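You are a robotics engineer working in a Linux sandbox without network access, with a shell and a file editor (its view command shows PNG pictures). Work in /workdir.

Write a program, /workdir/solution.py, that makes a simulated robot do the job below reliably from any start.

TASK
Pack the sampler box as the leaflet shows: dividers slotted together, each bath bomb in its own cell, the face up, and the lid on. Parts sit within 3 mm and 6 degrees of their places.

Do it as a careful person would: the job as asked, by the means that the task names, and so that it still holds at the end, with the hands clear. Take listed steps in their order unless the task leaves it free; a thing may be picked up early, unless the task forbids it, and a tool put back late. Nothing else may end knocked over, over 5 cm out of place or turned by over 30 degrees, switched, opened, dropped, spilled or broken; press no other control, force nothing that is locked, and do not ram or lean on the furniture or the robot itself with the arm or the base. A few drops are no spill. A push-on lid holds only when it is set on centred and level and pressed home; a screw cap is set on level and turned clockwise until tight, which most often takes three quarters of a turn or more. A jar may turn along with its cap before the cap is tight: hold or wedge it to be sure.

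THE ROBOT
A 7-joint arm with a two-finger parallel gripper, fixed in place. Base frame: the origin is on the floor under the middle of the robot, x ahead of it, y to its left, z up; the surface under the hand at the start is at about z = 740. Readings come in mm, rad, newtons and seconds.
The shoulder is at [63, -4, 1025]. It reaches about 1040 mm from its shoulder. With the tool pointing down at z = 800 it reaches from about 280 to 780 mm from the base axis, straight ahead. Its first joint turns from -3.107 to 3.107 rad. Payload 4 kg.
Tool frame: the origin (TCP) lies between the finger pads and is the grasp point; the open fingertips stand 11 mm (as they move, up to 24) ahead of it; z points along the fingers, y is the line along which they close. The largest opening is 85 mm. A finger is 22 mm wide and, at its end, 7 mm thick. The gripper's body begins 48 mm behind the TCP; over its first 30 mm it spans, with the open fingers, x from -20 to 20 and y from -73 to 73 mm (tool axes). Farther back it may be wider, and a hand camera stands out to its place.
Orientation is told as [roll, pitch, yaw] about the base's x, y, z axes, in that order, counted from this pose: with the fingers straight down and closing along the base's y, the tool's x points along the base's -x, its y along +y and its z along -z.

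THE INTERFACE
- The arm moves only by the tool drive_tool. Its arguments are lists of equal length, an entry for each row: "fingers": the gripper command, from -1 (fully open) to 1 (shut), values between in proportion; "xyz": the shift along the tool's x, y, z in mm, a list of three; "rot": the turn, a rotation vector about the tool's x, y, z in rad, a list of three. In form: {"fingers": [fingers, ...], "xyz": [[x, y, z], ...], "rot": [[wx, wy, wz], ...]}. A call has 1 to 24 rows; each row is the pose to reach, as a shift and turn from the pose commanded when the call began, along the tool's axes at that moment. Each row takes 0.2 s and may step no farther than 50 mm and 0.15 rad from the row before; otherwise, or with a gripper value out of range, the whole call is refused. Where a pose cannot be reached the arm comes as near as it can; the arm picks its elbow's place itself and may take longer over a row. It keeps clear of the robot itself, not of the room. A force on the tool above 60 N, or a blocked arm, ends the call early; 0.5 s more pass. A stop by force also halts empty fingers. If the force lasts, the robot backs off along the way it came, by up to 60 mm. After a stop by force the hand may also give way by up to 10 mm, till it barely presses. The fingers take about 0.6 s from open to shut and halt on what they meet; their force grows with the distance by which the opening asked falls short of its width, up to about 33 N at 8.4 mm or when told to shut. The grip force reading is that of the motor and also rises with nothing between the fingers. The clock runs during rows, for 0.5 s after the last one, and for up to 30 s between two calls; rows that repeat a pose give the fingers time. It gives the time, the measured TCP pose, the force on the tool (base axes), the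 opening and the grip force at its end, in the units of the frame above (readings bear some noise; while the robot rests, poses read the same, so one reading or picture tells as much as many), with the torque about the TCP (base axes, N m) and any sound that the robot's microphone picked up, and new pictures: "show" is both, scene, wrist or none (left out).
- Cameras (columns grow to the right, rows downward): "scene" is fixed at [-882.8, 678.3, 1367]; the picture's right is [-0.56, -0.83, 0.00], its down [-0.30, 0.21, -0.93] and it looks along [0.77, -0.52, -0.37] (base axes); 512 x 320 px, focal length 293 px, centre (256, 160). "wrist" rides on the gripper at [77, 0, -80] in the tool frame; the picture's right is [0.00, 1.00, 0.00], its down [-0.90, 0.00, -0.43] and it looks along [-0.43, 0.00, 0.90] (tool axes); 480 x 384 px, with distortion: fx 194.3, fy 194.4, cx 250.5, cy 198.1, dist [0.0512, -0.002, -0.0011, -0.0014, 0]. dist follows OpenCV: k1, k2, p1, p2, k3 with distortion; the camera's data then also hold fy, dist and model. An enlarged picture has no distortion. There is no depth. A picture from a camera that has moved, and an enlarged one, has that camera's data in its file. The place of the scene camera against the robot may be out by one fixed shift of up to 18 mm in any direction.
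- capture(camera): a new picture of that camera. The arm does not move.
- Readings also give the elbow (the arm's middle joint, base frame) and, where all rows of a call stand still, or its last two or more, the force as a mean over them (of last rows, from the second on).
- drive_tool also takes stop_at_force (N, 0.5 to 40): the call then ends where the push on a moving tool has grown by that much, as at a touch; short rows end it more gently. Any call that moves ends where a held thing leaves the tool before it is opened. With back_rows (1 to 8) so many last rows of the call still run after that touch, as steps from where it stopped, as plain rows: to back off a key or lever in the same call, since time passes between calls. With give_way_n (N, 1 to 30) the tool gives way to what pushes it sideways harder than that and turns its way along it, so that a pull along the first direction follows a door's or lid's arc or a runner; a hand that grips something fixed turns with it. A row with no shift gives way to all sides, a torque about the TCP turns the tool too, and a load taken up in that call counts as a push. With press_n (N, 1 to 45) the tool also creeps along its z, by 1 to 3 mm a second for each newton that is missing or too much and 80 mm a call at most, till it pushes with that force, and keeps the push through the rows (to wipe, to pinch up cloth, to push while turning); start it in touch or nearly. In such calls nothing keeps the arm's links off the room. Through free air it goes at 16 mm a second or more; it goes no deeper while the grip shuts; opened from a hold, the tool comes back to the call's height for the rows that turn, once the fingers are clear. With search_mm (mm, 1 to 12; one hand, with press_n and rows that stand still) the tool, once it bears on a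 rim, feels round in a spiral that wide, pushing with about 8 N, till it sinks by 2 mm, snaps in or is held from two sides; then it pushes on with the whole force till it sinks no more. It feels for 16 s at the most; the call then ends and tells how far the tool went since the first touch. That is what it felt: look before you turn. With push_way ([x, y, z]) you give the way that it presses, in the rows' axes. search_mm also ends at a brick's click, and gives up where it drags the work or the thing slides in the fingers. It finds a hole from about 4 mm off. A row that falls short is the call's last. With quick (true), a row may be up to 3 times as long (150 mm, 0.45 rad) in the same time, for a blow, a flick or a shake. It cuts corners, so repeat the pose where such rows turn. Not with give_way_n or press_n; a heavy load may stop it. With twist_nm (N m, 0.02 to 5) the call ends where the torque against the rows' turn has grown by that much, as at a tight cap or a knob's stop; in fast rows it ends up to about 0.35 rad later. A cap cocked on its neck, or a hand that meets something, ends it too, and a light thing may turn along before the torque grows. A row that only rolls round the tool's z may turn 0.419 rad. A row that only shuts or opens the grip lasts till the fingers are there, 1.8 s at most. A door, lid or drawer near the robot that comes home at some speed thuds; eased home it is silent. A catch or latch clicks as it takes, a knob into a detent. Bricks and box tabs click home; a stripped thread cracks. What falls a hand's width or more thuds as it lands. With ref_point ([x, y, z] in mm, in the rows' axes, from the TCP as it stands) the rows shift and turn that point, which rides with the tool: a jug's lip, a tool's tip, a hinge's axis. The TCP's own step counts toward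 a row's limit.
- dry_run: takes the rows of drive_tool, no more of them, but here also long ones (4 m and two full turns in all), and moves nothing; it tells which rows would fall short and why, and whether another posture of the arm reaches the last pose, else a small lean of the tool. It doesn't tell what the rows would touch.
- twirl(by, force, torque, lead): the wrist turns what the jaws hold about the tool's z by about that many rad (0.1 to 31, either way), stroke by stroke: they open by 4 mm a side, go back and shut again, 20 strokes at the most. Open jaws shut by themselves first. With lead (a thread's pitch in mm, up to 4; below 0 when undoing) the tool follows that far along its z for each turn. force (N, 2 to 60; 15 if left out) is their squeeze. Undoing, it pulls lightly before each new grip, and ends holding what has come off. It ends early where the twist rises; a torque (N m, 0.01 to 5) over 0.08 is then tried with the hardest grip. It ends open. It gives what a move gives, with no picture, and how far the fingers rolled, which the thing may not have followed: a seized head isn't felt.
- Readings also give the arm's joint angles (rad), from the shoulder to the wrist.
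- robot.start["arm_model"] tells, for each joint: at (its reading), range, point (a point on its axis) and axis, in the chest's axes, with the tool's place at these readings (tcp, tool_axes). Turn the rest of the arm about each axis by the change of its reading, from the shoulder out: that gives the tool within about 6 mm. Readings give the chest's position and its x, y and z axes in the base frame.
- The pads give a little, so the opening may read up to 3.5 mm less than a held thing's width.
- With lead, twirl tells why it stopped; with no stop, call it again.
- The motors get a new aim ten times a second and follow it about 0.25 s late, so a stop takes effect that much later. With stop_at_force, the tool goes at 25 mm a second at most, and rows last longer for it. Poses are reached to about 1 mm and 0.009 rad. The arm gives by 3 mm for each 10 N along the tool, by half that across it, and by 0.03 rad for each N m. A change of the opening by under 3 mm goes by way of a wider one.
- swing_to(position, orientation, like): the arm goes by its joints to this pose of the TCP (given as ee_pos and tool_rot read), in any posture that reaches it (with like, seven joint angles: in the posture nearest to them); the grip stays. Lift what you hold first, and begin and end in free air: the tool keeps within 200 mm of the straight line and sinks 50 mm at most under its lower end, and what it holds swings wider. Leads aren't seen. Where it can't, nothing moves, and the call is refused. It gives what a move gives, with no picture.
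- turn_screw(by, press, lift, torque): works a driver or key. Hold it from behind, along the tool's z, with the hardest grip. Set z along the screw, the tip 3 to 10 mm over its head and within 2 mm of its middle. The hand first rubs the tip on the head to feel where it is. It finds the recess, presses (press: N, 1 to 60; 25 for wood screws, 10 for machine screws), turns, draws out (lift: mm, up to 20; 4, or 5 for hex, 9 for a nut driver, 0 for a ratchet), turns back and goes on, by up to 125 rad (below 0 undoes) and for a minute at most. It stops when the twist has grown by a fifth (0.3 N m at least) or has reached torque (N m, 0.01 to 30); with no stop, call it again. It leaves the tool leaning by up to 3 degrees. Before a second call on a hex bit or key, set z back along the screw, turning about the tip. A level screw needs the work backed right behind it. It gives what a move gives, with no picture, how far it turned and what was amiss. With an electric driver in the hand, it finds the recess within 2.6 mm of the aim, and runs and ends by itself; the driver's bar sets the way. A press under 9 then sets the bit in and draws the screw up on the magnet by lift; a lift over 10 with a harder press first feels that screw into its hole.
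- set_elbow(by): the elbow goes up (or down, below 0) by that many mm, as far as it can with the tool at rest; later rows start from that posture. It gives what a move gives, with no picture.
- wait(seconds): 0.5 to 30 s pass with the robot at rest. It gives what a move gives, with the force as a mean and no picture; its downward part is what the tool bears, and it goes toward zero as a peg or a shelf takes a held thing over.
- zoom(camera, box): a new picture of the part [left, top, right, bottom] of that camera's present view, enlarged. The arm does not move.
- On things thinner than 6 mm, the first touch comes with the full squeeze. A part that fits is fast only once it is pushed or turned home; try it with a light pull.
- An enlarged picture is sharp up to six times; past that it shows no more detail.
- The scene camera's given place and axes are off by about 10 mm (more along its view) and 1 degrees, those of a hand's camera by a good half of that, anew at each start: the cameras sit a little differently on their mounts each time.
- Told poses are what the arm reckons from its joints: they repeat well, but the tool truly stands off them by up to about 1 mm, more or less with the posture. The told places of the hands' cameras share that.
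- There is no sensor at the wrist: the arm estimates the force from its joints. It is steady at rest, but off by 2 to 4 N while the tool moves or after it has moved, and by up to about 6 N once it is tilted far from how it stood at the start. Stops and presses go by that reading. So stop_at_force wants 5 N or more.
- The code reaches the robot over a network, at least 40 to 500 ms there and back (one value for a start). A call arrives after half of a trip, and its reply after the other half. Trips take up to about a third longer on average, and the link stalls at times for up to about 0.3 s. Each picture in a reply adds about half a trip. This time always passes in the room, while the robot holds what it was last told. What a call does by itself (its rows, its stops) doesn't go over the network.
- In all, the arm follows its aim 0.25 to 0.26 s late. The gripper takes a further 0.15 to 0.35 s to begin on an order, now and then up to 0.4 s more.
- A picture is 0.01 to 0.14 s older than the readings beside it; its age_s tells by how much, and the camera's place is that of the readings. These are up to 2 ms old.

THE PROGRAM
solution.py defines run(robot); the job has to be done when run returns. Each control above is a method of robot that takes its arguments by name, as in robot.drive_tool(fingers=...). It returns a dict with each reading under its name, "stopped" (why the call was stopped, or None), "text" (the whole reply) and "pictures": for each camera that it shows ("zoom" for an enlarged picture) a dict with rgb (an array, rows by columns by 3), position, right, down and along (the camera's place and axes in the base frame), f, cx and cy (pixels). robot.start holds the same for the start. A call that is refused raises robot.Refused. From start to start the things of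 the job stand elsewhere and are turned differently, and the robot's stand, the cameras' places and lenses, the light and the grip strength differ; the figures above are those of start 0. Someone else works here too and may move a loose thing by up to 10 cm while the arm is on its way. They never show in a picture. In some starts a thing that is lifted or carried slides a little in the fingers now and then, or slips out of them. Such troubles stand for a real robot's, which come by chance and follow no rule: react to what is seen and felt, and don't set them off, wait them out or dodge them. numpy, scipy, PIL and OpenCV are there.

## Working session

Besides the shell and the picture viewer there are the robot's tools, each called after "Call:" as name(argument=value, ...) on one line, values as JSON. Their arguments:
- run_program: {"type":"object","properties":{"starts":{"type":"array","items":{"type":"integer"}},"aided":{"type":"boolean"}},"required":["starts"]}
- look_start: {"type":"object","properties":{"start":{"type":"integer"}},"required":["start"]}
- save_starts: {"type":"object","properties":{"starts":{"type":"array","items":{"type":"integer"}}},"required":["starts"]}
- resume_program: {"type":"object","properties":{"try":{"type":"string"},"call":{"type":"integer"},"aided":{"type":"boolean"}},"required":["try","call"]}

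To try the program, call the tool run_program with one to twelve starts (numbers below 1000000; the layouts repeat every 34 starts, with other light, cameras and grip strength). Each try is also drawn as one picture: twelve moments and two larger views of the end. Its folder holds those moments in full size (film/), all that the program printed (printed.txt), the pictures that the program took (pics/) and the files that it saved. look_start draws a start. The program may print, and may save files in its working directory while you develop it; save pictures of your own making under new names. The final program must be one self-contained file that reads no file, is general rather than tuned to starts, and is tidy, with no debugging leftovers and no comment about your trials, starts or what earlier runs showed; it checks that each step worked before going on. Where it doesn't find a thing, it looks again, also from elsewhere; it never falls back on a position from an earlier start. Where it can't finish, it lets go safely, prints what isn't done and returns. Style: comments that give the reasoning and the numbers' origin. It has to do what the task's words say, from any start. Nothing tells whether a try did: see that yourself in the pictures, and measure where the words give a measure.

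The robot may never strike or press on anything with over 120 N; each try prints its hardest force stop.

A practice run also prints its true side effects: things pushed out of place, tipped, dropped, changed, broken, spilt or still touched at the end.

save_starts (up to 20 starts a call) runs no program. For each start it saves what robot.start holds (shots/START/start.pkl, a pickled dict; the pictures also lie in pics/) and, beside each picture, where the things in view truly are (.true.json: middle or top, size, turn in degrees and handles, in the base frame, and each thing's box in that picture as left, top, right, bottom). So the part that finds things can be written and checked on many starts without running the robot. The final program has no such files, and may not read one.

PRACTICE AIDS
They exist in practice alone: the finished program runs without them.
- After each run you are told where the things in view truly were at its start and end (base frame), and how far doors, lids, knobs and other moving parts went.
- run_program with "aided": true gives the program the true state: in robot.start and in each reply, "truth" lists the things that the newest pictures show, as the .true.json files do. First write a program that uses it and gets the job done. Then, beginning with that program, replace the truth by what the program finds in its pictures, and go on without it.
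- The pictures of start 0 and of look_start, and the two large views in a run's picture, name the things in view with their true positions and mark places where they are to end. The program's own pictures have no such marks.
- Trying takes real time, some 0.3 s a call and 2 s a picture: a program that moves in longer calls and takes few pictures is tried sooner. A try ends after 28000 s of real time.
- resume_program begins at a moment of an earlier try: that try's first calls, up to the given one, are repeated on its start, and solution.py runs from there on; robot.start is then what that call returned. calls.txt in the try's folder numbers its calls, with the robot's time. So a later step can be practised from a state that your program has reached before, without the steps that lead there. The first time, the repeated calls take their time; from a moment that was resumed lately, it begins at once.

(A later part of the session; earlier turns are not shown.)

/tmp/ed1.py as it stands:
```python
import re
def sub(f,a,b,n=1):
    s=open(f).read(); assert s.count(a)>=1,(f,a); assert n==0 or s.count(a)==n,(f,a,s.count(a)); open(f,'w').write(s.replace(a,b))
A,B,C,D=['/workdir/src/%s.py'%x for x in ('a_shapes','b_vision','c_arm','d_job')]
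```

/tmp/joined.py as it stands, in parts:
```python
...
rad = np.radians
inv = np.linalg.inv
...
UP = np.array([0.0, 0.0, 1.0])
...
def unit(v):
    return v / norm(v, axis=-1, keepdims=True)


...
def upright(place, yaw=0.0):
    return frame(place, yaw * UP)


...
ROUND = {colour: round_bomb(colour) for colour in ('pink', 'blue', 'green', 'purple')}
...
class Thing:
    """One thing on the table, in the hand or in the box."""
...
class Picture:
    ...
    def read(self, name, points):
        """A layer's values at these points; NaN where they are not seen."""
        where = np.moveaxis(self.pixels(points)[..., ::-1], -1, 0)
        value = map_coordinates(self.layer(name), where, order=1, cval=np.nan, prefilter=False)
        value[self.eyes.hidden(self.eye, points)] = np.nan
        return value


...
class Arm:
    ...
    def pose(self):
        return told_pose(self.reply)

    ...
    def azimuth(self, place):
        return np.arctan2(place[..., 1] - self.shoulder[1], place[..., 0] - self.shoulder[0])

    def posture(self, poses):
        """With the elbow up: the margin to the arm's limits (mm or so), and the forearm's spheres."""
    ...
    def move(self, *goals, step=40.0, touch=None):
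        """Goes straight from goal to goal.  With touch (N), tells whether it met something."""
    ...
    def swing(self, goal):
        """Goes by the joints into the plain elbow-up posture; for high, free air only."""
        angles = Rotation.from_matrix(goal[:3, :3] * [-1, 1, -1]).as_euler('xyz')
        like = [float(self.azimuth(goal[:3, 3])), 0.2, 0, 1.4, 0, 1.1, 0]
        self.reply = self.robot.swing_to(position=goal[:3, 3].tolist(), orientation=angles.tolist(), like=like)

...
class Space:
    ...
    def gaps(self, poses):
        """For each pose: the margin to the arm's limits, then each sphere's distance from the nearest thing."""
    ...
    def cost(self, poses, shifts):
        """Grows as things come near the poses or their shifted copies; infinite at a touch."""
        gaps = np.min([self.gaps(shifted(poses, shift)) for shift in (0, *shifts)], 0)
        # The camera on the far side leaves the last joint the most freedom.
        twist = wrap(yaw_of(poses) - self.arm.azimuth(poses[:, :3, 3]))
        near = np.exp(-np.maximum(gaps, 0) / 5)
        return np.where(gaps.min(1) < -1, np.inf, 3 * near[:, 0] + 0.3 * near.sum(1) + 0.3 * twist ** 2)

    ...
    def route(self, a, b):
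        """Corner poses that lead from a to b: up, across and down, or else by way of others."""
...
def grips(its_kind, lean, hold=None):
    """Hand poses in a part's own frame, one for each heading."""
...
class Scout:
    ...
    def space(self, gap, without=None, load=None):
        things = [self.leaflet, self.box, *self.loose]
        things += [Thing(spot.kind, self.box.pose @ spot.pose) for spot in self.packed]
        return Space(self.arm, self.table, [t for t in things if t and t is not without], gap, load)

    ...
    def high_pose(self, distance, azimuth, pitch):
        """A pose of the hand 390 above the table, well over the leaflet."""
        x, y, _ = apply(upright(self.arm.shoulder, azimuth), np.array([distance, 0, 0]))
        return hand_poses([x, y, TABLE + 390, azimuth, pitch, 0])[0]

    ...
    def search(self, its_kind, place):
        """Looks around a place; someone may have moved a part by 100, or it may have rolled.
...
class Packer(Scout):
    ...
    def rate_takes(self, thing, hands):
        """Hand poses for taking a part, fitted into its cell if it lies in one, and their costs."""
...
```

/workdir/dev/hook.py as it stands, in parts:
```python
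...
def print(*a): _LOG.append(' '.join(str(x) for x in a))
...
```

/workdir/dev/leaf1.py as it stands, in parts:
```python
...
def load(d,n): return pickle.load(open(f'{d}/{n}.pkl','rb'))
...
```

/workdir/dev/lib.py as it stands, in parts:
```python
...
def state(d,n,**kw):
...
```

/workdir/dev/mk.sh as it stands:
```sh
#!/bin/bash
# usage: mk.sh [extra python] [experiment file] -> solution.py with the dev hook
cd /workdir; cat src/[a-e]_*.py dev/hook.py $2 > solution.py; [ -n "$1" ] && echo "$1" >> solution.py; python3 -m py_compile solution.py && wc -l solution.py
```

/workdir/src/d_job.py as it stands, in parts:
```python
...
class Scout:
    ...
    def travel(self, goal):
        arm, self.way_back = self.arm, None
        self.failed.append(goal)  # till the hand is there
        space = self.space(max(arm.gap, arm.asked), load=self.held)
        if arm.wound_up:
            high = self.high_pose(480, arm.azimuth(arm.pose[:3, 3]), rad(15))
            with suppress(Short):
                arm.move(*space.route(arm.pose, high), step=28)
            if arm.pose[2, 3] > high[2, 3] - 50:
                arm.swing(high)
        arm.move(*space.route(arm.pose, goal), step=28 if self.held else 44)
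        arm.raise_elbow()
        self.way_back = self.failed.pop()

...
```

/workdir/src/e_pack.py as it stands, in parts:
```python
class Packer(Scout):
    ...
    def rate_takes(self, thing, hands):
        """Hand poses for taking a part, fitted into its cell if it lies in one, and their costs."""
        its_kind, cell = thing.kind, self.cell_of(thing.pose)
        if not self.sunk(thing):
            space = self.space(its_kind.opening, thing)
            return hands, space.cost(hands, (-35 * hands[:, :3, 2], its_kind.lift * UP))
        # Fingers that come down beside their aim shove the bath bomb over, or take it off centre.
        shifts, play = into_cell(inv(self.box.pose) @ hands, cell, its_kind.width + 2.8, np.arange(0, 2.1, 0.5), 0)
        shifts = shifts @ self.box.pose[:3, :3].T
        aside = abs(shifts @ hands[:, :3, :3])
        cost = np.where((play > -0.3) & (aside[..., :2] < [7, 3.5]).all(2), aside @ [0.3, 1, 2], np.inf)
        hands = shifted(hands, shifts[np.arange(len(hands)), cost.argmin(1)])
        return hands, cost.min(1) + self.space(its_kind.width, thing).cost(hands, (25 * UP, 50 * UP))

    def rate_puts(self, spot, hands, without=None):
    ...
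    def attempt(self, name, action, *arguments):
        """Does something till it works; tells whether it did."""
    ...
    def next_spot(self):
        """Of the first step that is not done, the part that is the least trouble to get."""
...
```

```bash
cd /workdir; python3 - <<'EOF'
import pickle,glob
for f in sorted(glob.glob('/workdir/runs/0[34][0-9]_*/log.pkl')):
    if f.split('/')[-2][:3] not in ('037','038','043','044','045','046'): continue
    L=pickle.load(open(f,'rb'))
    q=None
    for i,l in enumerate(L):
        if l[0]=='swing_to' and i>3: print(f.split('/')[-2],i,q,'->',l[2].get('joint angles'))
        q=l[2].get('joint angles',q)
print(L[0][2]['arm_model']['range'])
EOF
cat > /tmp/t8.py <<'EOF'
exec(open('/workdir/dev/lib.py').read())
p=state('046_start47',194); a=p.arm; print(a.upper,a.fore,a.hand)
for d in (480,560,640,720):
  o=[]
  for pitch in (15,30,40,50,60):
    P=p.high_pose(d,rad(45),rad(pitch))[None]; m,f=a.posture(P); fa=unit(f[0,0]-f[0,3]); o.append((pitch,round(m[0]),round(np.arccos(fa@P[0,:3,2]),2)))
  print(d,o)
import re
for d in ('046_start43','046_start50','046_start52'):
    T=open(f'/workdir/runs/{d}/log.txt').read().split('\n')
    i=[k for k,x in enumerate(T) if x.startswith('GAVE UP')][0]
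    l=[x for x in T[:i] if 'examine fit' in x][-1]; m=re.search(r'\[(\d+)\] examine fit (\w+) bath bomb \((\S+) (\S+) (\S+)\|(\S+) ',l)
    p=state(d,int(m[1])); p.held=None
    t=Thing(ROUND[m[2]],upright([float(m[k]) for k in (3,4,5)],rad(float(m[6])))); t.roll=rad(np.array([-115.,-18,0])); p.loose=[t]
    H=t.pose@grips(t.kind,np.zeros(2)); takes,cost=p.rate_takes(t,H)
    for k in (3,9,15,21):
        g=p.space(35.2,t).gaps(takes[k:k+1])[0]; print(d,k*15,(inv(p.box.pose)@takes[k])[:3,3].round(1),[(int(i)-1,round(g[i],1)) for i in np.where(g<0)[0]])
EOF
python3 /tmp/t8.py
```

```text
037_start19 307 [1.386, 0.281, 1.009, 1.408, -0.311, 1.335, 0.276] -> [0.656, 0.208, -0.01, 1.386, 0.002, 1.292, -0.002]
037_start23 25 [1.218, 0.255, 0.92, 1.415, -0.267, 1.316, 0.241] -> [0.548, 0.201, 0.009, 1.396, -0.002, 1.278, 0.005]
038_start40 29 [1.0, 0.3, 1.131, 1.422, 2.793, -1.333, -2.833] -> [0.201, 0.202, 0.017, 1.395, -0.005, 1.279, 0.003]
038_start66 248 [0.112, 0.421, -1.211, 1.363, -2.649, -1.375, 2.756] -> [0.831, 0.204, -0.066, 1.393, 0.012, 1.281, -0.003]
043_start43 26 [0.714, 0.211, 0.497, 1.405, 3.014, -1.292, -3.026] -> [0.344, 0.202, 0.021, 1.395, -0.009, 1.281, 0.01]
043_start49 26 [0.993, 0.265, 0.951, 1.412, 2.862, -1.323, -2.901] -> [0.3, 0.204, 0.005, 1.389, 0.002, 1.288, -0.002]
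043_start52 14 [0.771, 0.091, -0.777, 1.573, 0.086, 1.187, -0.072] -> [-0.098, 0.051, -0.002, 1.585, -0.003, 1.19, 0.009]
043_start53 301 [1.503, 0.339, 1.229, 1.414, -0.412, 1.365, 0.358] -> [0.648, 0.208, -0.01, 1.386, 0.002, 1.288, -0.002]
044_start43 26 [0.988, 0.244, 0.88, 1.419, 2.901, -1.304, -2.932] -> [0.354, 0.202, 0.037, 1.393, -0.009, 1.281, 0.005]
044_start45 532 [0.11, 0.621, -1.583, 1.363, 0.78, 1.531, -0.609] -> [0.888, 0.206, -0.068, 1.389, 0.012, 1.283, -0.007]
044_start52 326 [0.335, 0.396, -1.161, 1.367, -2.691, -1.36, 2.782] -> [1.103, 0.204, 0.007, 1.395, -0.002, 1.279, 0.003]
044_start52 469 [0.164, 0.419, -1.211, 1.365, 0.485, 1.377, -0.384] -> [0.922, 0.204, -0.026, 1.389, 0.003, 1.285, 0.0]
044_start52 826 [1.808, 0.298, 1.084, 1.41, 2.801, -1.339, -2.845] -> [1.033, 0.206, 0.0, 1.391, -0.003, 1.285, 0.005]
045_start43 26 [0.997, 0.248, 0.899, 1.419, 2.89, -1.307, -2.916] -> [0.319, 0.202, -0.003, 1.393, 0.0, 1.281, 0.007]
045_start43 138 [0.056, 0.421, -1.222, 1.363, 0.492, 1.377, -0.389] -> [0.822, 0.204, -0.028, 1.395, 0.01, 1.279, -0.005]
045_start43 158 [0.353, 0.487, -1.356, 1.363, 0.593, 1.421, -0.475] -> [1.124, 0.206, -0.054, 1.389, 0.009, 1.285, -0.005]
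045_start43 305 [1.637, 0.354, 1.316, 1.435, -0.445, 1.367, 0.389] -> [0.733, 0.206, -0.005, 1.388, 0.003, 1.29, -0.002]
045_start43 312 [1.356, 0.286, 1.065, 1.415, -0.319, 1.332, 0.286] -> [0.595, 0.208, 0.012, 1.384, -0.003, 1.293, 0.007]
045_start43 319 [1.641, 0.407, 1.384, 1.41, -0.506, 1.412, 0.445] -> [0.726, 0.206, -0.016, 1.389, 0.005, 1.288, -0.005]
045_start52 344 [0.257, 0.719, -1.716, 1.356, 0.906, 1.632, -0.703] -> [1.03, 0.206, -0.042, 1.391, 0.009, 1.283, -0.005]
046_start38 746 [1.71, 0.342, 1.239, 1.414, -0.417, 1.367, 0.358] -> [0.841, 0.204, -0.017, 1.391, -0.002, 1.283, 0.005]
046_start43 26 [0.857, 0.225, 0.696, 1.41, 2.955, -1.299, -2.976] -> [0.356, 0.202, 0.038, 1.395, -0.005, 1.279, 0.009]
046_start47 183 [1.84, 0.281, 1.023, 1.41, 2.834, -1.33, -2.88] -> [1.075, 0.206, -0.024, 1.391, 0.005, 1.283, -0.002]
046_start50 374 [0.283, 0.25, -0.545, 1.372, 0.166, 1.299, -0.129] -> [0.663, 0.208, -0.031, 1.388, 0.01, 1.288, -0.002]
046_start52 501 [0.501, 0.459, -1.306, 1.367, 0.559, 1.401, -0.445] -> [1.272, 0.208, -0.04, 1.386, 0.012, 1.288, -0.005]
046_start52 509 [0.595, 0.471, -1.321, 1.361, 0.574, 1.414, -0.456] -> [1.386, 0.204, -0.01, 1.393, -0.002, 1.283, 0.002]
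046_start52 629 [0.206, 0.421, -1.211, 1.367, -2.651, -1.377, 2.745] -> [0.918, 0.206, -0.079, 1.393, 0.021, 1.278, -0.014]
046_start52 814 [1.312, 0.218, 0.597, 1.405, -0.152, 1.297, 0.133] -> [0.834, 0.209, -0.019, 1.386, 0.0, 1.288, 0.002]
046_start52 897 [1.852, 0.232, 0.717, 1.405, 2.95, -1.302, -2.976] -> [1.33, 0.202, 0.024, 1.393, 0.0, 1.281, 0.005]
[[-3.05433, 3.05433], [-2.19911, 2.19911], [-3.05433, 3.05433], [0.03491, 2.53073], [-3.05433, 3.05433], [-2.04204, 2.04204], [-3.05433, 3.05433]]
420.7253141896741 314.4124361408117 309.50046849722213
480 [(15, 46, np.float64(1.28)), (30, -26, np.float64(0.9)), (40, -64, np.float64(0.62)), (50, -90, np.float64(0.33)), (60, -101, np.float64(0.0))]
560 [(15, 101, np.float64(1.36)), (30, 53, np.float64(0.93)), (40, 16, np.float64(0.63)), (50, -10, np.float64(0.32)), (60, -48, np.float64(0.01))]
640 [(15, 38, np.float64(1.53)), (30, 116, np.float64(1.01)), (40, 88, np.float64(0.69)), (50, 23, np.float64(0.36)), (60, -45, np.float64(0.03))]
720 [(15, -29, np.float64(1.87)), (30, 51, np.float64(1.17)), (40, 105, np.float64(0.8)), (50, 40, np.float64(0.45)), (60, -29, np.float64(0.11))]
046_start43 45 [56.  -0.1 47.3] [(6, np.float64(-2.1)), (10, np.float64(-8.6)), (24, np.float64(-7.1)), (26, np.float64(-15.4)), (32, np.float64(-1.6)), (33, np.float64(-1.1))]
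046_start43 135 [56.  -0.1 47.3] [(6, np.float64(-2.1)), (30, np.float64(-10.2)), (32, np.float64(-1.6)), (33, np.float64(-1.1))]
046_start43 225 [56.  -0.1 47.3] [(18, np.float64(-2.1)), (22, np.float64(-8.6)), (25, np.float64(-7.1)), (32, np.float64(-1.6)), (33, np.float64(-1.1))]
046_start43 315 [56.  -0.1 47.3] [(18, np.float64(-2.1)), (27, np.float64(-11.4)), (28, np.float64(-17.0)), (29, np.float64(-10.8)), (32, np.float64(-1.6)), (33, np.float64(-1.1))]
046_start50 45 [-56.  -56.   47.3] [(-1, np.float64(-22.9)), (18, np.float64(-2.5))]
046_start50 135 [-56.  -56.   47.3] [(-1, np.float64(-22.9))]
046_start50 225 [-56.  -56.   47.3] [(-1, np.float64(-22.9)), (6, np.float64(-2.5))]
046_start50 315 [-56.  -56.   47.3] [(-1, np.float64(-22.9))]
046_start52 45 [-56.  -56.   47.2] [(-1, np.float64(-6.6)), (18, np.float64(-2.5))]
046_start52 135 [-56.  -56.   47.2] []
046_start52 225 [-56.  -56.   47.2] [(6, np.float64(-2.5))]
046_start52 315 [-56.  -56.   47.2] []
```

```bash
cd /workdir; cat > /tmp/e.py <<'EOF'
exec(open('/tmp/ed1.py').read()); E='/workdir/src/e_pack.py'
sub(E,'''        return hands, cost.min(1) + self.space(its_kind.width, thing).cost(hands, (25 * UP, 50 * UP))
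''','''        space = self.space(its_kind.width - 4, thing)  # the spheres are up to 2 fatter than the fingers
        return hands, cost.min(1) + space.cost(hands, (25 * UP, 50 * UP))
''')
sub(D,'''        if arm.wound_up:
            high = self.high_pose(480, arm.azimuth(arm.pose[:3, 3]), rad(15))
            with suppress(Short):
                arm.move(*space.route(arm.pose, high), step=28)
            if arm.pose[2, 3] > high[2, 3] - 50:
                arm.swing(high)
''','''        # Where the first swing is refused, the second has the wrist nearly straight, so that it flips easily.
        for distance, pitch in ((480, 15), (640, 48)):
            if arm.wound_up:
                high = self.high_pose(distance, arm.azimuth(arm.pose[:3, 3]), rad(pitch))
                with suppress(Short):
                    arm.move(*space.route(arm.pose, high), step=28)
                if arm.pose[2, 3] > high[2, 3] - 50:
                    with suppress(arm.robot.Refused):
                        arm.swing(high)
''')
EOF
python3 /tmp/e.py; python3 - <<'EOF'
import pickle
S=pickle.load(open('/workdir/runs/046_start47/states.pkl','rb')); print(sorted(S))
EOF
cat > dev/x12.py <<'EOF'

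def _one(s):
    s.attempt('x',s.pack,s.next_spot())
EXPERIMENT=_one
EOF
```

```text
[30, 39, 51, 58, 70, 77, 89, 96, 108, 121, 198, 200, 204, 206, 210, 212, 216, 218, 222, 224]
```

```bash
cd /workdir; dev/mk.sh "RESUME=('046_start47',198)" dev/x12.py; sed -n 195,203p runs/046_start47/calls.txt
```

```text
1954 solution.py
195 443.5 s drive_tool
196 445.3 s drive_tool
197 447.1 s drive_tool
198 448.9 s drive_tool
199 450.7 s drive_tool
200 452.4 s drive_tool
201 454.2 s drive_tool
202 456.0 s drive_tool
203 457.8 s drive_tool
```

Call:
resume_program(try="046_start47", call=198, aided=true)

```text
start 47: the program ran to its end; ended at 841 s after 181 calls; force stops 0; side effects: none; picture: runs/047_start47/film.png
truly, at the start (base frame, mm): sampler box middle [618.0, 279.0, 763.0], turned -45.0 degrees; card divider middle [729.0, -69.0, 758.0], turned -43.0 degrees; card divider middle [752.0, -45.0, 758.0], turned -43.0 degrees; card divider middle [774.0, -20.0, 758.0], turned -43.0 degrees; card divider middle [797.0, 4.0, 758.0], turned -43.0 degrees; mini bath bomb middle [707.0, 371.0, 758.0], turned 113.0 degrees; mini bath bomb middle [457.0, 219.0, 758.0], turned 83.0 degrees; mini bath bomb middle [196.0, 512.0, 758.0], turned -158.0 degrees; mini bath bomb middle [496.0, 521.0, 762.0], turned 125.0 degrees; mini face bath bomb middle [443.0, 402.0, 755.0], turned 140.0 degrees; mini bath bomb middle [249.0, 369.0, 758.0], turned 82.0 degrees; mini bath bomb middle [569.0, 124.0, 758.0], turned 41.0 degrees; mini bath bomb middle [285.0, 453.0, 762.0], turned -128.0 degrees; mini bath bomb middle [415.0, 575.0, 762.0], turned 30.0 degrees; sampler lid middle [881.0, 93.0, 765.0], turned -43.0 degrees; bath bomb pan middle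 [398.0, 456.0, 745.0], turned -46.0 degrees
truly, at the end (base frame, mm): sampler box middle [619.0, 279.0, 763.0], turned -46.0 degrees; card divider middle [600.0, 258.0, 758.0], turned -46.0 degrees; card divider middle [639.0, 300.0, 758.0], turned -46.0 degrees; card divider middle [600.0, 300.0, 758.0], turned 47.0 degrees; card divider middle [639.0, 258.0, 758.0], turned 46.0 degrees; mini bath bomb middle [707.0, 371.0, 758.0], turned 113.0 degrees; mini bath bomb middle [457.0, 219.0, 758.0], turned 83.0 degrees; mini bath bomb middle [286.0, 450.0, 762.0], turned -50.0 degrees; mini bath bomb middle [496.0, 521.0, 762.0], turned 125.0 degrees; mini face bath bomb middle [443.0, 402.0, 755.0], turned 140.0 degrees; mini bath bomb middle [249.0, 369.0, 758.0], turned 82.0 degrees; mini bath bomb middle [666.0, 106.0, 758.0], turned 46.0 degrees; mini bath bomb middle [548.0, 273.0, 760.0], turned -58.0 degrees; mini bath bomb middle [415.0, 575.0, 762.0], turned 30.0 degrees; sampler lid middle [881.0, 93.0, 765.0], turned -43.0 degrees; bath bomb pan middle [398.0, 456.0, 745.0], turned -46.0 degrees
  [207] let go (52 53 53 h-135 p-15 r0) part (56.6 57.5 13.4|-59.9 t0.2) gap 35.6
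x: it is not in its place
x: it does not lie as it was seen
  [235] picked  green bath bomb (197 514 796 h75 p-5 r0) gap 36.3 q3 -0.23
x: it does not go in
x: it does not go in
  [253] let go (358 117 46 h-75 p-5 r0) part (357.6 117.9 4.4|-14.9 t0.1) gap 36.3
  [266] picked  green bath bomb (284 454 800 h120 p-5 r0) gap 36.3 q3 -0.12
x: it does not go in
x: it does not go in
  [284] let go (357 118 47 h-75 p-5 r-0) part (356.5 118.9 5.7|-60.0 t0.0) gap 36.3
  [297] picked  green bath bomb (283 452 800 h119 p-5 r0) gap 36.1 q3 -0.12
x: it does not go in
x: it does not go in
  [315] let go (356 117 48 h-75 p-5 r-0) part (355.1 118.4 4.9|-59.8 t0.4) gap 35.6
  [328] picked  green bath bomb (285 451 800 h119 p-5 r0) gap 36.1 q3 -0.10
x: it does not go in
x: it does not go in
  [346] let go (356 118 48 h-75 p-5 r0) part (356.0 117.9 5.4|-60.4 t0.2) gap 36.1
  [358] picked  green bath bomb (284 452 801 h120 p-5 r0) gap 36.1 q3 0.13
x: it does not go in
x: it does not go in
  [375] let go (356 118 47 h-75 p-5 r0) part (355.6 118.9 4.5|-60.3 t0.3) gap 35.6
calls 379 pictures 38 clock 841.0 cpu 33
```

```bash
cd /workdir; python3 - <<'EOF'
import pickle
L=pickle.load(open('/workdir/runs/047_start47/log.pkl','rb'))
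for i in range(199,204): print(i,L[i][0],L[i][2].get('ee_pos'),L[i][2].get('joint angles'),L[i][2].get('finger_gap'))
EOF
cp -r src src_v4; dev/mk.sh
```

```text
199 drive_tool [279.1, 426.4, 1130.3] [1.81, 0.264, 0.969, 1.415, 2.864, -1.319, -2.885] 35.6
200 drive_tool [352.8, 569.2, 1130.8] [1.744, 0.332, 0.888, 1.627, 2.457, -0.532, -2.581] 35.6
201 drive_tool [544.4, 280.4, 852.5] [0.904, 1.197, 1.286, 1.058, 2.049, -1.782, -3.061] 35.6
202 set_elbow [544.6, 280.3, 851.2] [0.902, 1.201, 1.286, 1.056, 2.051, -1.784, -3.063] 35.6
203 capture None None None
1949 solution.py
```

Call:
run_program(starts=[67,68,69,70,71,72,73,74,75,76,77,78], aided=true)

```text
start 67: the program ran to its end; ended at 732 s after 357 calls; force stops 0; side effects: none; picture: runs/048_start67/film.png
truly, at the start (base frame, mm): sampler box middle [649.0, 308.0, 763.0], turned 131.0 degrees; card divider middle [780.0, 52.0, 758.0], turned -45.0 degrees; card divider middle [803.0, 75.0, 758.0], turned -45.0 degrees; mini bath bomb middle [432.0, 376.0, 762.0], turned -22.0 degrees; mini bath bomb middle [487.0, 510.0, 762.0], turned -122.0 degrees; mini bath bomb middle [526.0, 678.0, 758.0], turned -23.0 degrees; mini bath bomb middle [554.0, 199.0, 758.0], turned -58.0 degrees; mini face bath bomb middle [339.0, 611.0, 751.0], turned -151.0 degrees; mini bath bomb middle [549.0, 613.0, 758.0], turned -131.0 degrees; mini bath bomb middle [274.0, 555.0, 758.0], turned -141.0 degrees; mini bath bomb middle [377.0, 466.0, 762.0], turned 0.0 degrees; mini bath bomb middle [494.0, 268.0, 758.0], turned -125.0 degrees; sampler lid middle [890.0, 162.0, 765.0], turned -45.0 degrees; bath bomb pan middle [440.0, 470.0, 745.0], turned -46.0 degrees
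truly, at the end (base frame, mm): sampler box middle [650.0, 307.0, 763.0], turned 133.0 degrees; sampler lid middle [651.0, 307.0, 789.0], turned -47.0 degrees; bath bomb pan middle [440.0, 470.0, 745.0], turned -46.0 degrees; sampler leaflet middle [815.0, 547.0, 873.0], turned -45.0 degrees; divider pan middle [837.0, 109.0, 747.0], turned -45.0 degrees
nudges 3 detours 0 rolls 0 final 0.07 0.22 0.27 0.28 0.34 0.31 0.15 0.31 0.36 0.00
green bath bomb: it slipped out of the fingers
The box is packed.
calls 357 pictures 128 clock 730.9 cpu 60

start 68: the program ran to its end; ended at 855 s after 472 calls; force stops 0; side effects: none; picture: runs/048_start68/film.png
truly, at the start (base frame, mm): sampler box middle [495.0, 247.0, 763.0], turned -1.0 degrees; card divider middle [584.0, -64.0, 758.0], turned -46.0 degrees; card divider middle [608.0, -41.0, 758.0], turned -46.0 degrees; card divider middle [632.0, -18.0, 758.0], turned -46.0 degrees; card divider middle [655.0, 5.0, 758.0], turned -46.0 degrees; mini bath bomb middle [107.0, 500.0, 758.0], turned -79.0 degrees; mini bath bomb middle [237.0, 346.0, 762.0], turned -17.0 degrees; mini bath bomb middle [359.0, 479.0, 762.0], turned 35.0 degrees; mini bath bomb middle [368.0, 124.0, 758.0], turned 49.0 degrees; mini face bath bomb middle [378.0, 657.0, 751.0], turned -132.0 degrees; mini bath bomb middle [122.0, 312.0, 758.0], turned -73.0 degrees; mini bath bomb middle [322.0, 175.0, 758.0], turned -37.0 degrees; mini bath bomb middle [279.0, 287.0, 762.0], turned -164.0 degrees; mini bath bomb middle [148.0, 409.0, 762.0], turned 75.0 degrees; sampler lid middle [744.0, 90.0, 765.0], turned -46.0 degrees; divider pan middle [690.0, 38.0, 747.0], turned -46.0 degrees
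truly, at the end (base frame, mm): sampler box middle [492.0, 254.0, 763.0], turned -3.0 degrees; sampler lid middle [493.0, 254.0, 789.0], turned -3.0 degrees; bath bomb pan middle [296.0, 417.0, 745.0], turned -45.0 degrees; divider pan middle [690.0, 38.0, 747.0], turned -46.0 degrees; sampler leaflet middle [688.0, 464.0, 873.0], turned -43.0 degrees
nudges 5 detours 3 rolls 4 final 0.19 0.30 0.32 0.61 0.18 0.21 0.41 0.39 0.59 0.00
gold divider: it slipped out of the fingers
pink bath bomb: it slipped out of the fingers
pink bath bomb: the fingers met something on the way to it
blue bath bomb: it slipped out of the fingers
The box is packed.
calls 472 pictures 166 clock 854.9 cpu 115

start 69: the program ran to its end; ended at 630 s after 358 calls; force stops 0; side effects: none; picture: runs/048_start69/film.png
truly, at the start (base frame, mm): sampler box middle [548.0, 206.0, 763.0], turned 112.0 degrees; card divider middle [709.0, -19.0, 758.0], turned -45.0 degrees; card divider middle [733.0, 4.0, 758.0], turned -45.0 degrees; mini bath bomb middle [472.0, 438.0, 762.0], turned 122.0 degrees; mini bath bomb middle [238.0, 546.0, 758.0], turned -61.0 degrees; mini bath bomb middle [373.0, 402.0, 762.0], turned 54.0 degrees; mini bath bomb middle [368.0, 171.0, 758.0], turned -129.0 degrees; mini face bath bomb middle [438.0, 515.0, 755.0], turned -17.0 degrees; mini bath bomb middle [407.0, 327.0, 762.0], turned 104.0 degrees; mini bath bomb middle [140.0, 483.0, 758.0], turned 144.0 degrees; mini bath bomb middle [673.0, 309.0, 758.0], turned -153.0 degrees; mini bath bomb middle [432.0, 639.0, 758.0], turned 137.0 degrees; sampler lid middle [820.0, 91.0, 765.0], turned -45.0 degrees; bath bomb pan middle [367.0, 416.0, 745.0], turned -45.0 degrees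; red air hose middle [276.0, 701.0, 751.0]; blue air hose middle [297.0, 729.0, 755.0]
truly, at the end (base frame, mm): sampler box middle [569.0, 256.0, 763.0], turned 110.0 degrees; sampler lid middle [570.0, 257.0, 789.0], turned 20.0 degrees; bath bomb pan middle [367.0, 416.0, 745.0], turned -45.0 degrees; divider pan middle [768.0, 40.0, 747.0], turned -45.0 degrees; sampler leaflet middle [785.0, 454.0, 873.0], turned -46.0 degrees
nudges 0 detours 0 rolls 0 final 0.61 0.11 0.03 0.40 0.47 0.20 0.14 0.43 0.58 0.00
getting the bearings: the box moved while it was measured
The box is packed.
calls 358 pictures 128 clock 630.1 cpu 60

start 70: the program ran to its end; ended at 794 s after 371 calls; force stops 0; side effects: none; picture: runs/048_start70/film.png
truly, at the start (base frame, mm): sampler box middle [588.0, 300.0, 763.0], turned 140.0 degrees; card divider middle [617.0, -35.0, 758.0], turned -47.0 degrees; card divider middle [641.0, -12.0, 758.0], turned -47.0 degrees; card divider middle [665.0, 10.0, 758.0], turned -47.0 degrees; card divider middle [689.0, 33.0, 758.0], turned -47.0 degrees; mini bath bomb middle [389.0, 185.0, 758.0], turned -133.0 degrees; mini bath bomb middle [547.0, 594.0, 758.0], turned 156.0 degrees; mini bath bomb middle [454.0, 477.0, 762.0], turned -131.0 degrees; mini bath bomb middle [452.0, 151.0, 758.0], turned -150.0 degrees; mini face bath bomb middle [264.0, 525.0, 755.0], turned -104.0 degrees; mini bath bomb middle [108.0, 441.0, 758.0], turned -101.0 degrees; mini bath bomb middle [346.0, 463.0, 762.0], turned 64.0 degrees; mini bath bomb middle [397.0, 404.0, 762.0], turned -157.0 degrees; mini bath bomb middle [360.0, 256.0, 758.0], turned 64.0 degrees; sampler lid middle [778.0, 117.0, 765.0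], turned -47.0 degrees; bath bomb pan middle [332.0, 452.0, 745.0], turned -45.0 degrees
truly, at the end (base frame, mm): sampler box middle [592.0, 300.0, 763.0], turned 142.0 degrees; sampler lid middle [592.0, 301.0, 789.0], turned -38.0 degrees; bath bomb pan middle [332.0, 452.0, 745.0], turned -45.0 degrees; sampler leaflet middle [818.0, 419.0, 873.0], turned -48.0 degrees; divider pan middle [723.0, 65.0, 747.0], turned -47.0 degrees
nudges 4 detours 0 rolls 0 final 0.06 0.48 0.48 0.19 0.42 0.40 0.26 0.20 0.15 0.00
green bath bomb: it slipped out of the fingers
purple bath bomb: it slipped out of the fingers
The box is packed.
calls 371 pictures 134 clock 792.7 cpu 68

start 71: the program ran to its end; ended at 817 s after 419 calls; force stops 0; side effects: none; picture: runs/048_start71/film.png
truly, at the start (base frame, mm): sampler box middle [442.0, 326.0, 763.0], turned -70.0 degrees; card divider middle [500.0, 13.0, 758.0], turned -50.0 degrees; card divider middle [525.0, 34.0, 758.0], turned -50.0 degrees; card divider middle [550.0, 56.0, 758.0], turned -50.0 degrees; card divider middle [575.0, 77.0, 758.0], turned -50.0 degrees; mini bath bomb middle [337.0, 194.0, 758.0], turned -45.0 degrees; mini bath bomb middle [238.0, 513.0, 762.0], turned 27.0 degrees; mini bath bomb middle [139.0, 332.0, 758.0], turned -22.0 degrees; mini bath bomb middle [167.0, 552.0, 762.0], turned -126.0 degrees; mini face bath bomb middle [255.0, 624.0, 755.0], turned 57.0 degrees; mini bath bomb middle [138.0, 642.0, 758.0], turned 134.0 degrees; mini bath bomb middle [287.0, 255.0, 758.0], turned -170.0 degrees; mini bath bomb middle [180.0, 466.0, 762.0], turned 76.0 degrees; mini bath bomb middle [84.0, 394.0, 758.0], turned 92.0 degrees; sampler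 lid middle [669.0, 156.0, 765.0], turned -50.0 degrees; sampler leaflet middle [702.0, 459.0, 873.0], turned -47.0 degrees
truly, at the end (base frame, mm): sampler box middle [439.0, 327.0, 763.0], turned -70.0 degrees; sampler lid middle [438.0, 328.0, 789.0], turned 20.0 degrees; divider pan middle [608.0, 105.0, 747.0], turned -49.0 degrees; bath bomb pan middle [226.0, 487.0, 745.0], turned -45.0 degrees; sampler leaflet middle [702.0, 459.0, 873.0], turned -47.0 degrees
nudges 5 detours 2 rolls 3 final 0.22 0.52 0.27 0.09 0.57 0.27 0.03 0.44 0.59 0.00
purple bath bomb: it slipped out of the fingers
The box is packed.
calls 419 pictures 141 clock 816.3 cpu 75

start 72: the program ran to its end; ended at 615 s after 367 calls; force stops 0; side effects: none; picture: runs/048_start72/film.png
truly, at the start (base frame, mm): sampler box middle [665.0, 374.0, 763.0], turned -121.0 degrees; card divider middle [698.0, 29.0, 758.0], turned -42.0 degrees; card divider middle [720.0, 53.0, 758.0], turned -42.0 degrees; card divider middle [742.0, 78.0, 758.0], turned -42.0 degrees; card divider middle [764.0, 102.0, 758.0], turned -42.0 degrees; mini bath bomb middle [578.0, 163.0, 758.0], turned 129.0 degrees; mini bath bomb middle [376.0, 310.0, 758.0], turned -86.0 degrees; mini bath bomb middle [518.0, 724.0, 758.0], turned -154.0 degrees; mini bath bomb middle [184.0, 548.0, 758.0], turned 26.0 degrees; mini face bath bomb middle [487.0, 571.0, 755.0], turned -161.0 degrees; mini bath bomb middle [431.0, 531.0, 762.0], turned 120.0 degrees; mini bath bomb middle [411.0, 405.0, 762.0], turned 107.0 degrees; mini bath bomb middle [460.0, 324.0, 758.0], turned -141.0 degrees; mini bath bomb middle [500.0, 256.0, 758.0], turned -44.0 degrees; sampler lid middle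 [847.0, 194.0, 765.0], turned -42.0 degrees; divider pan middle [797.0, 138.0, 747.0], turned -42.0 degrees
truly, at the end (base frame, mm): sampler box middle [611.0, 389.0, 763.0], turned -115.0 degrees; sampler lid middle [610.0, 390.0, 789.0], turned -25.0 degrees; bath bomb pan middle [402.0, 523.0, 745.0], turned -45.0 degrees; sampler leaflet middle [843.0, 540.0, 873.0], turned -47.0 degrees; divider pan middle [797.0, 138.0, 747.0], turned -42.0 degrees
nudges 2 detours 0 rolls 0 final 0.28 0.68 0.19 0.31 0.32 0.34 0.31 0.21 0.11 0.00
getting the bearings: the box moved while it was measured
The box is packed.
calls 367 pictures 133 clock 614.7 cpu 59

start 73: the program ran to its end; ended at 814 s after 390 calls; force stops 0; side effects: none; picture: runs/048_start73/film.png
truly, at the start (base frame, mm): sampler box middle [438.0, 228.0, 763.0], turned 46.0 degrees; card divider middle [614.0, -31.0, 758.0], turned -40.0 degrees; card divider middle [635.0, -6.0, 758.0], turned -40.0 degrees; card divider middle [656.0, 19.0, 758.0], turned -40.0 degrees; card divider middle [677.0, 45.0, 758.0], turned -40.0 degrees; mini bath bomb middle [470.0, 404.0, 758.0], turned 98.0 degrees; mini bath bomb middle [486.0, 631.0, 758.0], turned -14.0 degrees; mini bath bomb middle [541.0, 440.0, 758.0], turned 144.0 degrees; mini bath bomb middle [301.0, 272.0, 758.0], turned 143.0 degrees; mini face bath bomb middle [179.0, 365.0, 751.0], turned -13.0 degrees; mini bath bomb middle [165.0, 641.0, 758.0], turned 24.0 degrees; mini bath bomb middle [80.0, 590.0, 758.0], turned -113.0 degrees; mini bath bomb middle [591.0, 395.0, 758.0], turned 52.0 degrees; mini bath bomb middle [243.0, 409.0, 762.0], turned 144.0 degrees; sampler lid middle [755.0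, 140.0, 765.0], turned -40.0 degrees; divider pan middle [707.0, 82.0, 747.0], turned -40.0 degrees
truly, at the end (base frame, mm): sampler box middle [441.0, 228.0, 763.0], turned 46.0 degrees; sampler lid middle [441.0, 229.0, 789.0], turned -44.0 degrees; bath bomb pan middle [296.0, 487.0, 745.0], turned -45.0 degrees; divider pan middle [708.0, 83.0, 747.0], turned -40.0 degrees; sampler leaflet middle [741.0, 477.0, 873.0], turned -48.0 degrees
nudges 6 detours 0 rolls 0 final 0.17 0.22 0.18 0.42 0.20 0.55 0.26 0.15 0.20 0.00
purple bath bomb: it slipped out of the fingers
The box is packed.
calls 390 pictures 139 clock 812.7 cpu 67

start 74: the program ran to its end; ended at 845 s after 381 calls; force stops 0; side effects: none; picture: runs/048_start74/film.png
truly, at the start (base frame, mm): sampler box middle [562.0, 211.0, 763.0], turned -48.0 degrees; card divider middle [649.0, -63.0, 758.0], turned -44.0 degrees; card divider middle [672.0, -39.0, 758.0], turned -44.0 degrees; card divider middle [695.0, -16.0, 758.0], turned -44.0 degrees; card divider middle [719.0, 8.0, 758.0], turned -44.0 degrees; mini bath bomb middle [689.0, 275.0, 758.0], turned -106.0 degrees; mini bath bomb middle [344.0, 441.0, 762.0], turned 81.0 degrees; mini bath bomb middle [421.0, 486.0, 762.0], turned -118.0 degrees; mini bath bomb middle [474.0, 84.0, 758.0], turned -27.0 degrees; mini face bath bomb middle [580.0, 404.0, 751.0], turned 139.0 degrees; mini bath bomb middle [471.0, 401.0, 762.0], turned 133.0 degrees; mini bath bomb middle [375.0, 197.0, 758.0], turned 22.0 degrees; mini bath bomb middle [394.0, 365.0, 762.0], turned 178.0 degrees; mini bath bomb middle [157.0, 382.0, 758.0], turned 119.0 degrees; sampler lid middle [805.0, 96.0, 765.0],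 turned -44.0 degrees; divider pan middle [752.0, 42.0, 747.0], turned -44.0 degrees
truly, at the end (base frame, mm): sampler box middle [533.0, 278.0, 763.0], turned -48.0 degrees; sampler lid middle [534.0, 279.0, 789.0], turned -48.0 degrees; bath bomb pan middle [364.0, 442.0, 745.0], turned -50.0 degrees; sampler leaflet middle [783.0, 429.0, 873.0], turned -42.0 degrees; divider pan middle [753.0, 43.0, 747.0], turned -44.0 degrees
nudges 3 detours 0 rolls 0 final 0.30 0.42 0.24 0.32 0.34 0.57 0.18 0.40 0.09 0.00
getting the bearings: the box moved while it was measured
The box is packed.
calls 381 pictures 136 clock 843.9 cpu 64

start 75: the program ran to its end; ended at 565 s after 339 calls; force stops 0; side effects: none; picture: runs/048_start75/film.png
truly, at the start (base frame, mm): sampler box middle [609.0, 346.0, 763.0], turned -170.0 degrees; card divider middle [658.0, 3.0, 758.0], turned -46.0 degrees; card divider middle [682.0, 26.0, 758.0], turned -46.0 degrees; card divider middle [705.0, 49.0, 758.0], turned -46.0 degrees; card divider middle [729.0, 72.0, 758.0], turned -46.0 degrees; mini bath bomb middle [245.0, 468.0, 762.0], turned -43.0 degrees; mini bath bomb middle [319.0, 532.0, 762.0], turned 114.0 degrees; mini bath bomb middle [378.0, 573.0, 762.0], turned 169.0 degrees; mini bath bomb middle [472.0, 611.0, 758.0], turned -174.0 degrees; mini face bath bomb middle [345.0, 358.0, 755.0], turned 71.0 degrees; mini bath bomb middle [325.0, 281.0, 758.0], turned 31.0 degrees; mini bath bomb middle [489.0, 233.0, 758.0], turned -112.0 degrees; mini bath bomb middle [414.0, 516.0, 762.0], turned -153.0 degrees; mini bath bomb middle [245.0, 659.0, 758.0], turned -35.0 degrees; sampler lid middle [817.0, 157.0, 765.0], turned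 -46.0 degrees; bath bomb pan middle [367.0, 487.0, 745.0], turned -45.0 degrees
truly, at the end (base frame, mm): sampler box middle [610.0, 353.0, 763.0], turned -170.0 degrees; sampler lid middle [610.0, 353.0, 789.0], turned 10.0 degrees; sampler leaflet middle [803.0, 490.0, 873.0], turned -46.0 degrees; divider pan middle [763.0, 105.0, 747.0], turned -46.0 degrees; bath bomb pan middle [367.0, 487.0, 745.0], turned -45.0 degrees
nudges 2 detours 0 rolls 0 final 0.24 0.19 0.35 0.50 0.28 0.11 0.10 0.46 0.46 0.00
The box is packed.
calls 339 pictures 122 clock 564.8 cpu 55

start 76: the program ran to its end; ended at 621 s after 359 calls; force stops 0; side effects: none; picture: runs/048_start76/film.png
truly, at the start (base frame, mm): sampler box middle [532.0, 376.0, 763.0], turned -37.0 degrees; card divider middle [593.0, 63.0, 758.0], turned -47.0 degrees; card divider middle [617.0, 85.0, 758.0], turned -47.0 degrees; card divider middle [641.0, 108.0, 758.0], turned -47.0 degrees; card divider middle [665.0, 131.0, 758.0], turned -47.0 degrees; mini bath bomb middle [368.0, 278.0, 758.0], turned -125.0 degrees; mini bath bomb middle [236.0, 583.0, 762.0], turned 36.0 degrees; mini bath bomb middle [147.0, 681.0, 758.0], turned 79.0 degrees; mini bath bomb middle [319.0, 500.0, 762.0], turned -144.0 degrees; mini face bath bomb middle [351.0, 642.0, 755.0], turned -131.0 degrees; mini bath bomb middle [383.0, 762.0, 758.0], turned 118.0 degrees; mini bath bomb middle [282.0, 668.0, 762.0], turned -153.0 degrees; mini bath bomb middle [414.0, 565.0, 762.0], turned -125.0 degrees; mini bath bomb middle [481.0, 535.0, 758.0], turned -115.0 degrees; sampler lid middle [754.0, 215.0, 765.0], turned -47.0 degrees; divider pan middle [700.0, 164.0, 747.0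], turned -47.0 degrees
truly, at the end (base frame, mm): sampler box middle [484.0, 350.0, 763.0], turned -35.0 degrees; sampler lid middle [484.0, 351.0, 789.0], turned -35.0 degrees; divider pan middle [699.0, 163.0, 747.0], turned -47.0 degrees; bath bomb pan middle [296.0, 558.0, 745.0], turned -45.0 degrees; sampler leaflet middle [658.0, 649.0, 873.0], turned -59.0 degrees
nudges 3 detours 0 rolls 0 final 0.30 0.28 0.06 0.13 0.49 0.57 0.09 0.23 0.48 0.00
The box is packed.
calls 359 pictures 125 clock 620.8 cpu 58

start 77: the program ran to its end; ended at 764 s after 393 calls; force stops 0; side effects: none; picture: runs/048_start77/film.png
truly, at the start (base frame, mm): sampler box middle [478.0, 304.0, 763.0], turned 45.0 degrees; card divider middle [672.0, 105.0, 758.0], turned -59.0 degrees; card divider middle [700.0, 122.0, 758.0], turned -59.0 degrees; mini bath bomb middle [580.0, 405.0, 761.0], turned -161.0 degrees; mini bath bomb middle [318.0, 387.0, 762.0], turned 96.0 degrees; mini bath bomb middle [243.0, 451.0, 762.0], turned -133.0 degrees; mini bath bomb middle [468.0, 642.0, 758.0], turned 171.0 degrees; mini face bath bomb middle [420.0, 520.0, 755.0], turned -124.0 degrees; mini bath bomb middle [105.0, 544.0, 758.0], turned 149.0 degrees; mini bath bomb middle [233.0, 359.0, 758.0], turned -137.0 degrees; mini bath bomb middle [301.0, 486.0, 762.0], turned -173.0 degrees; mini bath bomb middle [546.0, 462.0, 761.0], turned -146.0 degrees; sampler lid middle [806.0, 185.0, 765.0], turned -59.0 degrees; bath bomb pan middle [332.0, 523.0, 745.0], turned -45.0 degrees
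truly, at the end (base frame, mm): sampler box middle [475.0, 305.0, 763.0], turned 43.0 degrees; sampler lid middle [476.0, 305.0, 789.0], turned -47.0 degrees; bath bomb pan middle [332.0, 523.0, 745.0], turned -45.0 degrees; divider pan middle [739.0, 146.0, 747.0], turned -59.0 degrees; sampler leaflet middle [713.0, 526.0, 873.0], turned 45.0 degrees
nudges 3 detours 2 rolls 1 final 0.46 0.33 0.53 0.18 0.24 0.53 0.17 0.17 0.19 0.00
pink bath bomb: it slipped out of the fingers
The box is packed.
calls 393 pictures 135 clock 763.4 cpu 108

start 78: the program ran to its end; ended at 593 s after 359 calls; force stops 0; side effects: none; picture: runs/048_start78/film.png
truly, at the start (base frame, mm): sampler box middle [651.0, 360.0, 763.0], turned 70.0 degrees; card divider middle [697.0, 30.0, 758.0], turned -45.0 degrees; card divider middle [720.0, 53.0, 758.0], turned -45.0 degrees; card divider middle [743.0, 77.0, 758.0], turned -45.0 degrees; card divider middle [767.0, 100.0, 758.0], turned -45.0 degrees; mini bath bomb middle [422.0, 424.0, 762.0], turned -47.0 degrees; mini bath bomb middle [354.0, 567.0, 762.0], turned 154.0 degrees; mini bath bomb middle [542.0, 515.0, 762.0], turned 60.0 degrees; mini bath bomb middle [474.0, 290.0, 758.0], turned 78.0 degrees; mini face bath bomb middle [416.0, 736.0, 751.0], turned -37.0 degrees; mini bath bomb middle [152.0, 532.0, 758.0], turned 93.0 degrees; mini bath bomb middle [326.0, 418.0, 762.0], turned -133.0 degrees; mini bath bomb middle [458.0, 493.0, 762.0], turned -68.0 degrees; mini bath bomb middle [241.0, 622.0, 758.0], turned 52.0 degrees; sampler lid middle [853.0, 187.0, 765.0], turned -45.0 degrees
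truly, at the end (base frame, mm): sampler box middle [618.0, 317.0, 763.0], turned 71.0 degrees; sampler lid middle [619.0, 317.0, 789.0], turned -19.0 degrees; divider pan middle [801.0, 135.0, 747.0], turned -45.0 degrees; bath bomb pan middle [402.0, 522.0, 745.0], turned -45.0 degrees; sampler leaflet middle [856.0, 524.0, 873.0], turned -37.0 degrees
nudges 4 detours 0 rolls 0 final 0.22 0.41 0.37 0.39 0.56 0.38 0.13 0.14 0.14 0.00
The box is packed.
calls 359 pictures 127 clock 592.8 cpu 57
```

```bash
cd /workdir; cat dev/tc.py | head -30; python3 dev/tc.py 048
```

```text
# true errors of the contents just before the lid (aided runs)
import pickle,glob,sys,numpy as np
for d in sorted(glob.glob('/workdir/runs/%s_*'%sys.argv[1])):
    try: L=pickle.load(open(d+'/log.pkl','rb'))
    except Exception: continue
    best=None
    for n,kw,r in L:
        T=r.get('truth') or []
        if not r.get('pictures'): continue
        b=[t for t in T if t['name']=='sampler box']
        if not b: continue
        b=b[0]; a=np.radians(b['yaw']); R=np.array([[np.cos(a),np.sin(a)],[-np.sin(a),np.cos(a)]])
        ins=[(t,R@(np.array(t['centre'][:2])-b['centre'][:2])) for t in T if ('bomb' in t['name'] and 'pan' not in t['name']) or t['name']=='card divider']
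        ins=[(t,p) for t,p in ins if abs(p).max()<84]
        if len(ins)>=13: best=(b,ins)
    if not best: print(d[-14:],'-'); continue
    b,ins=best; o=[];dv=[];tl=[]
    for t,p in ins:
        if 'divider' in t['name']:
            k=abs(p).argmax(); q=p.copy(); q[k]-=np.sign(p[k])*28.33; dv.append('%.1f/%d'%(np.linalg.norm(q),t['centre'][2]))
        else:
            o.append(np.linalg.norm(p-np.round(p/56.65)*56.65)); tl.append(t.get('tilt',0))
            if 'face' in t['name']: fy=(t['yaw']-b['yaw'])%180
    print(d[-11:],'bombs',' '.join('%.1f'%x for x in sorted(o)[-4:]),'tilt',max(tl),'face yaw',fy,'div',' '.join(dv))
048_start67 bombs 1.2 1.2 1.6 1.6 tilt 0 face yaw 121.0 div 1.0/758 0.7/758 0.4/758 0.7/758
048_start68 bombs 1.1 1.1 1.6 1.8 tilt 0 face yaw 122.0 div 0.6/758 0.9/758 0.9/758 0.6/758
048_start69 bombs 1.1 1.4 1.6 2.2 tilt 0 face yaw 123.0 div 0.8/758 0.5/758 0.5/758 0.9/758
048_start70 bombs 1.4 1.6 1.7 1.7 tilt 0 face yaw 122.0 div 0.5/758 0.6/758 0.5/758 0.5/758
048_start71 bombs 1.6 1.8 2.2 2.3 tilt 0 face yaw 121.0 div 0.5/758 1.4/758 0.5/758 0.8/758
048_start72 bombs 1.0 1.0 1.3 2.0 tilt 0 face yaw 120.0 div 0.3/758 1.2/758 1.0/758 0.7/758
048_start73 bombs 1.1 1.4 1.5 1.8 tilt 0 face yaw 123.0 div 1.4/758 0.9/758 1.8/758 1.5/758
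048_start74 bombs 1.1 1.1 1.4 1.6 tilt 0 face yaw 120.0 div 1.0/758 0.1/758 0.1/758 0.1/758
048_start75 bombs 1.2 1.7 2.0 2.6 tilt 0 face yaw 121.0 div 1.4/758 1.4/758 1.3/758 1.5/758
048_start76 bombs 1.4 1.4 1.6 2.1 tilt 0 face yaw 120.0 div 0.3/758 0.3/758 0.3/758 0.8/758
048_start77 bombs 1.4 1.6 1.7 1.7 tilt 0 face yaw 121.0 div 0.4/758 1.3/758 0.4/758 0.4/758
048_start78 bombs 1.0 1.0 1.5 2.1 tilt 0 face yaw 121.0 div 0.8/758 0.3/758 0.8/758 0.8/758
```

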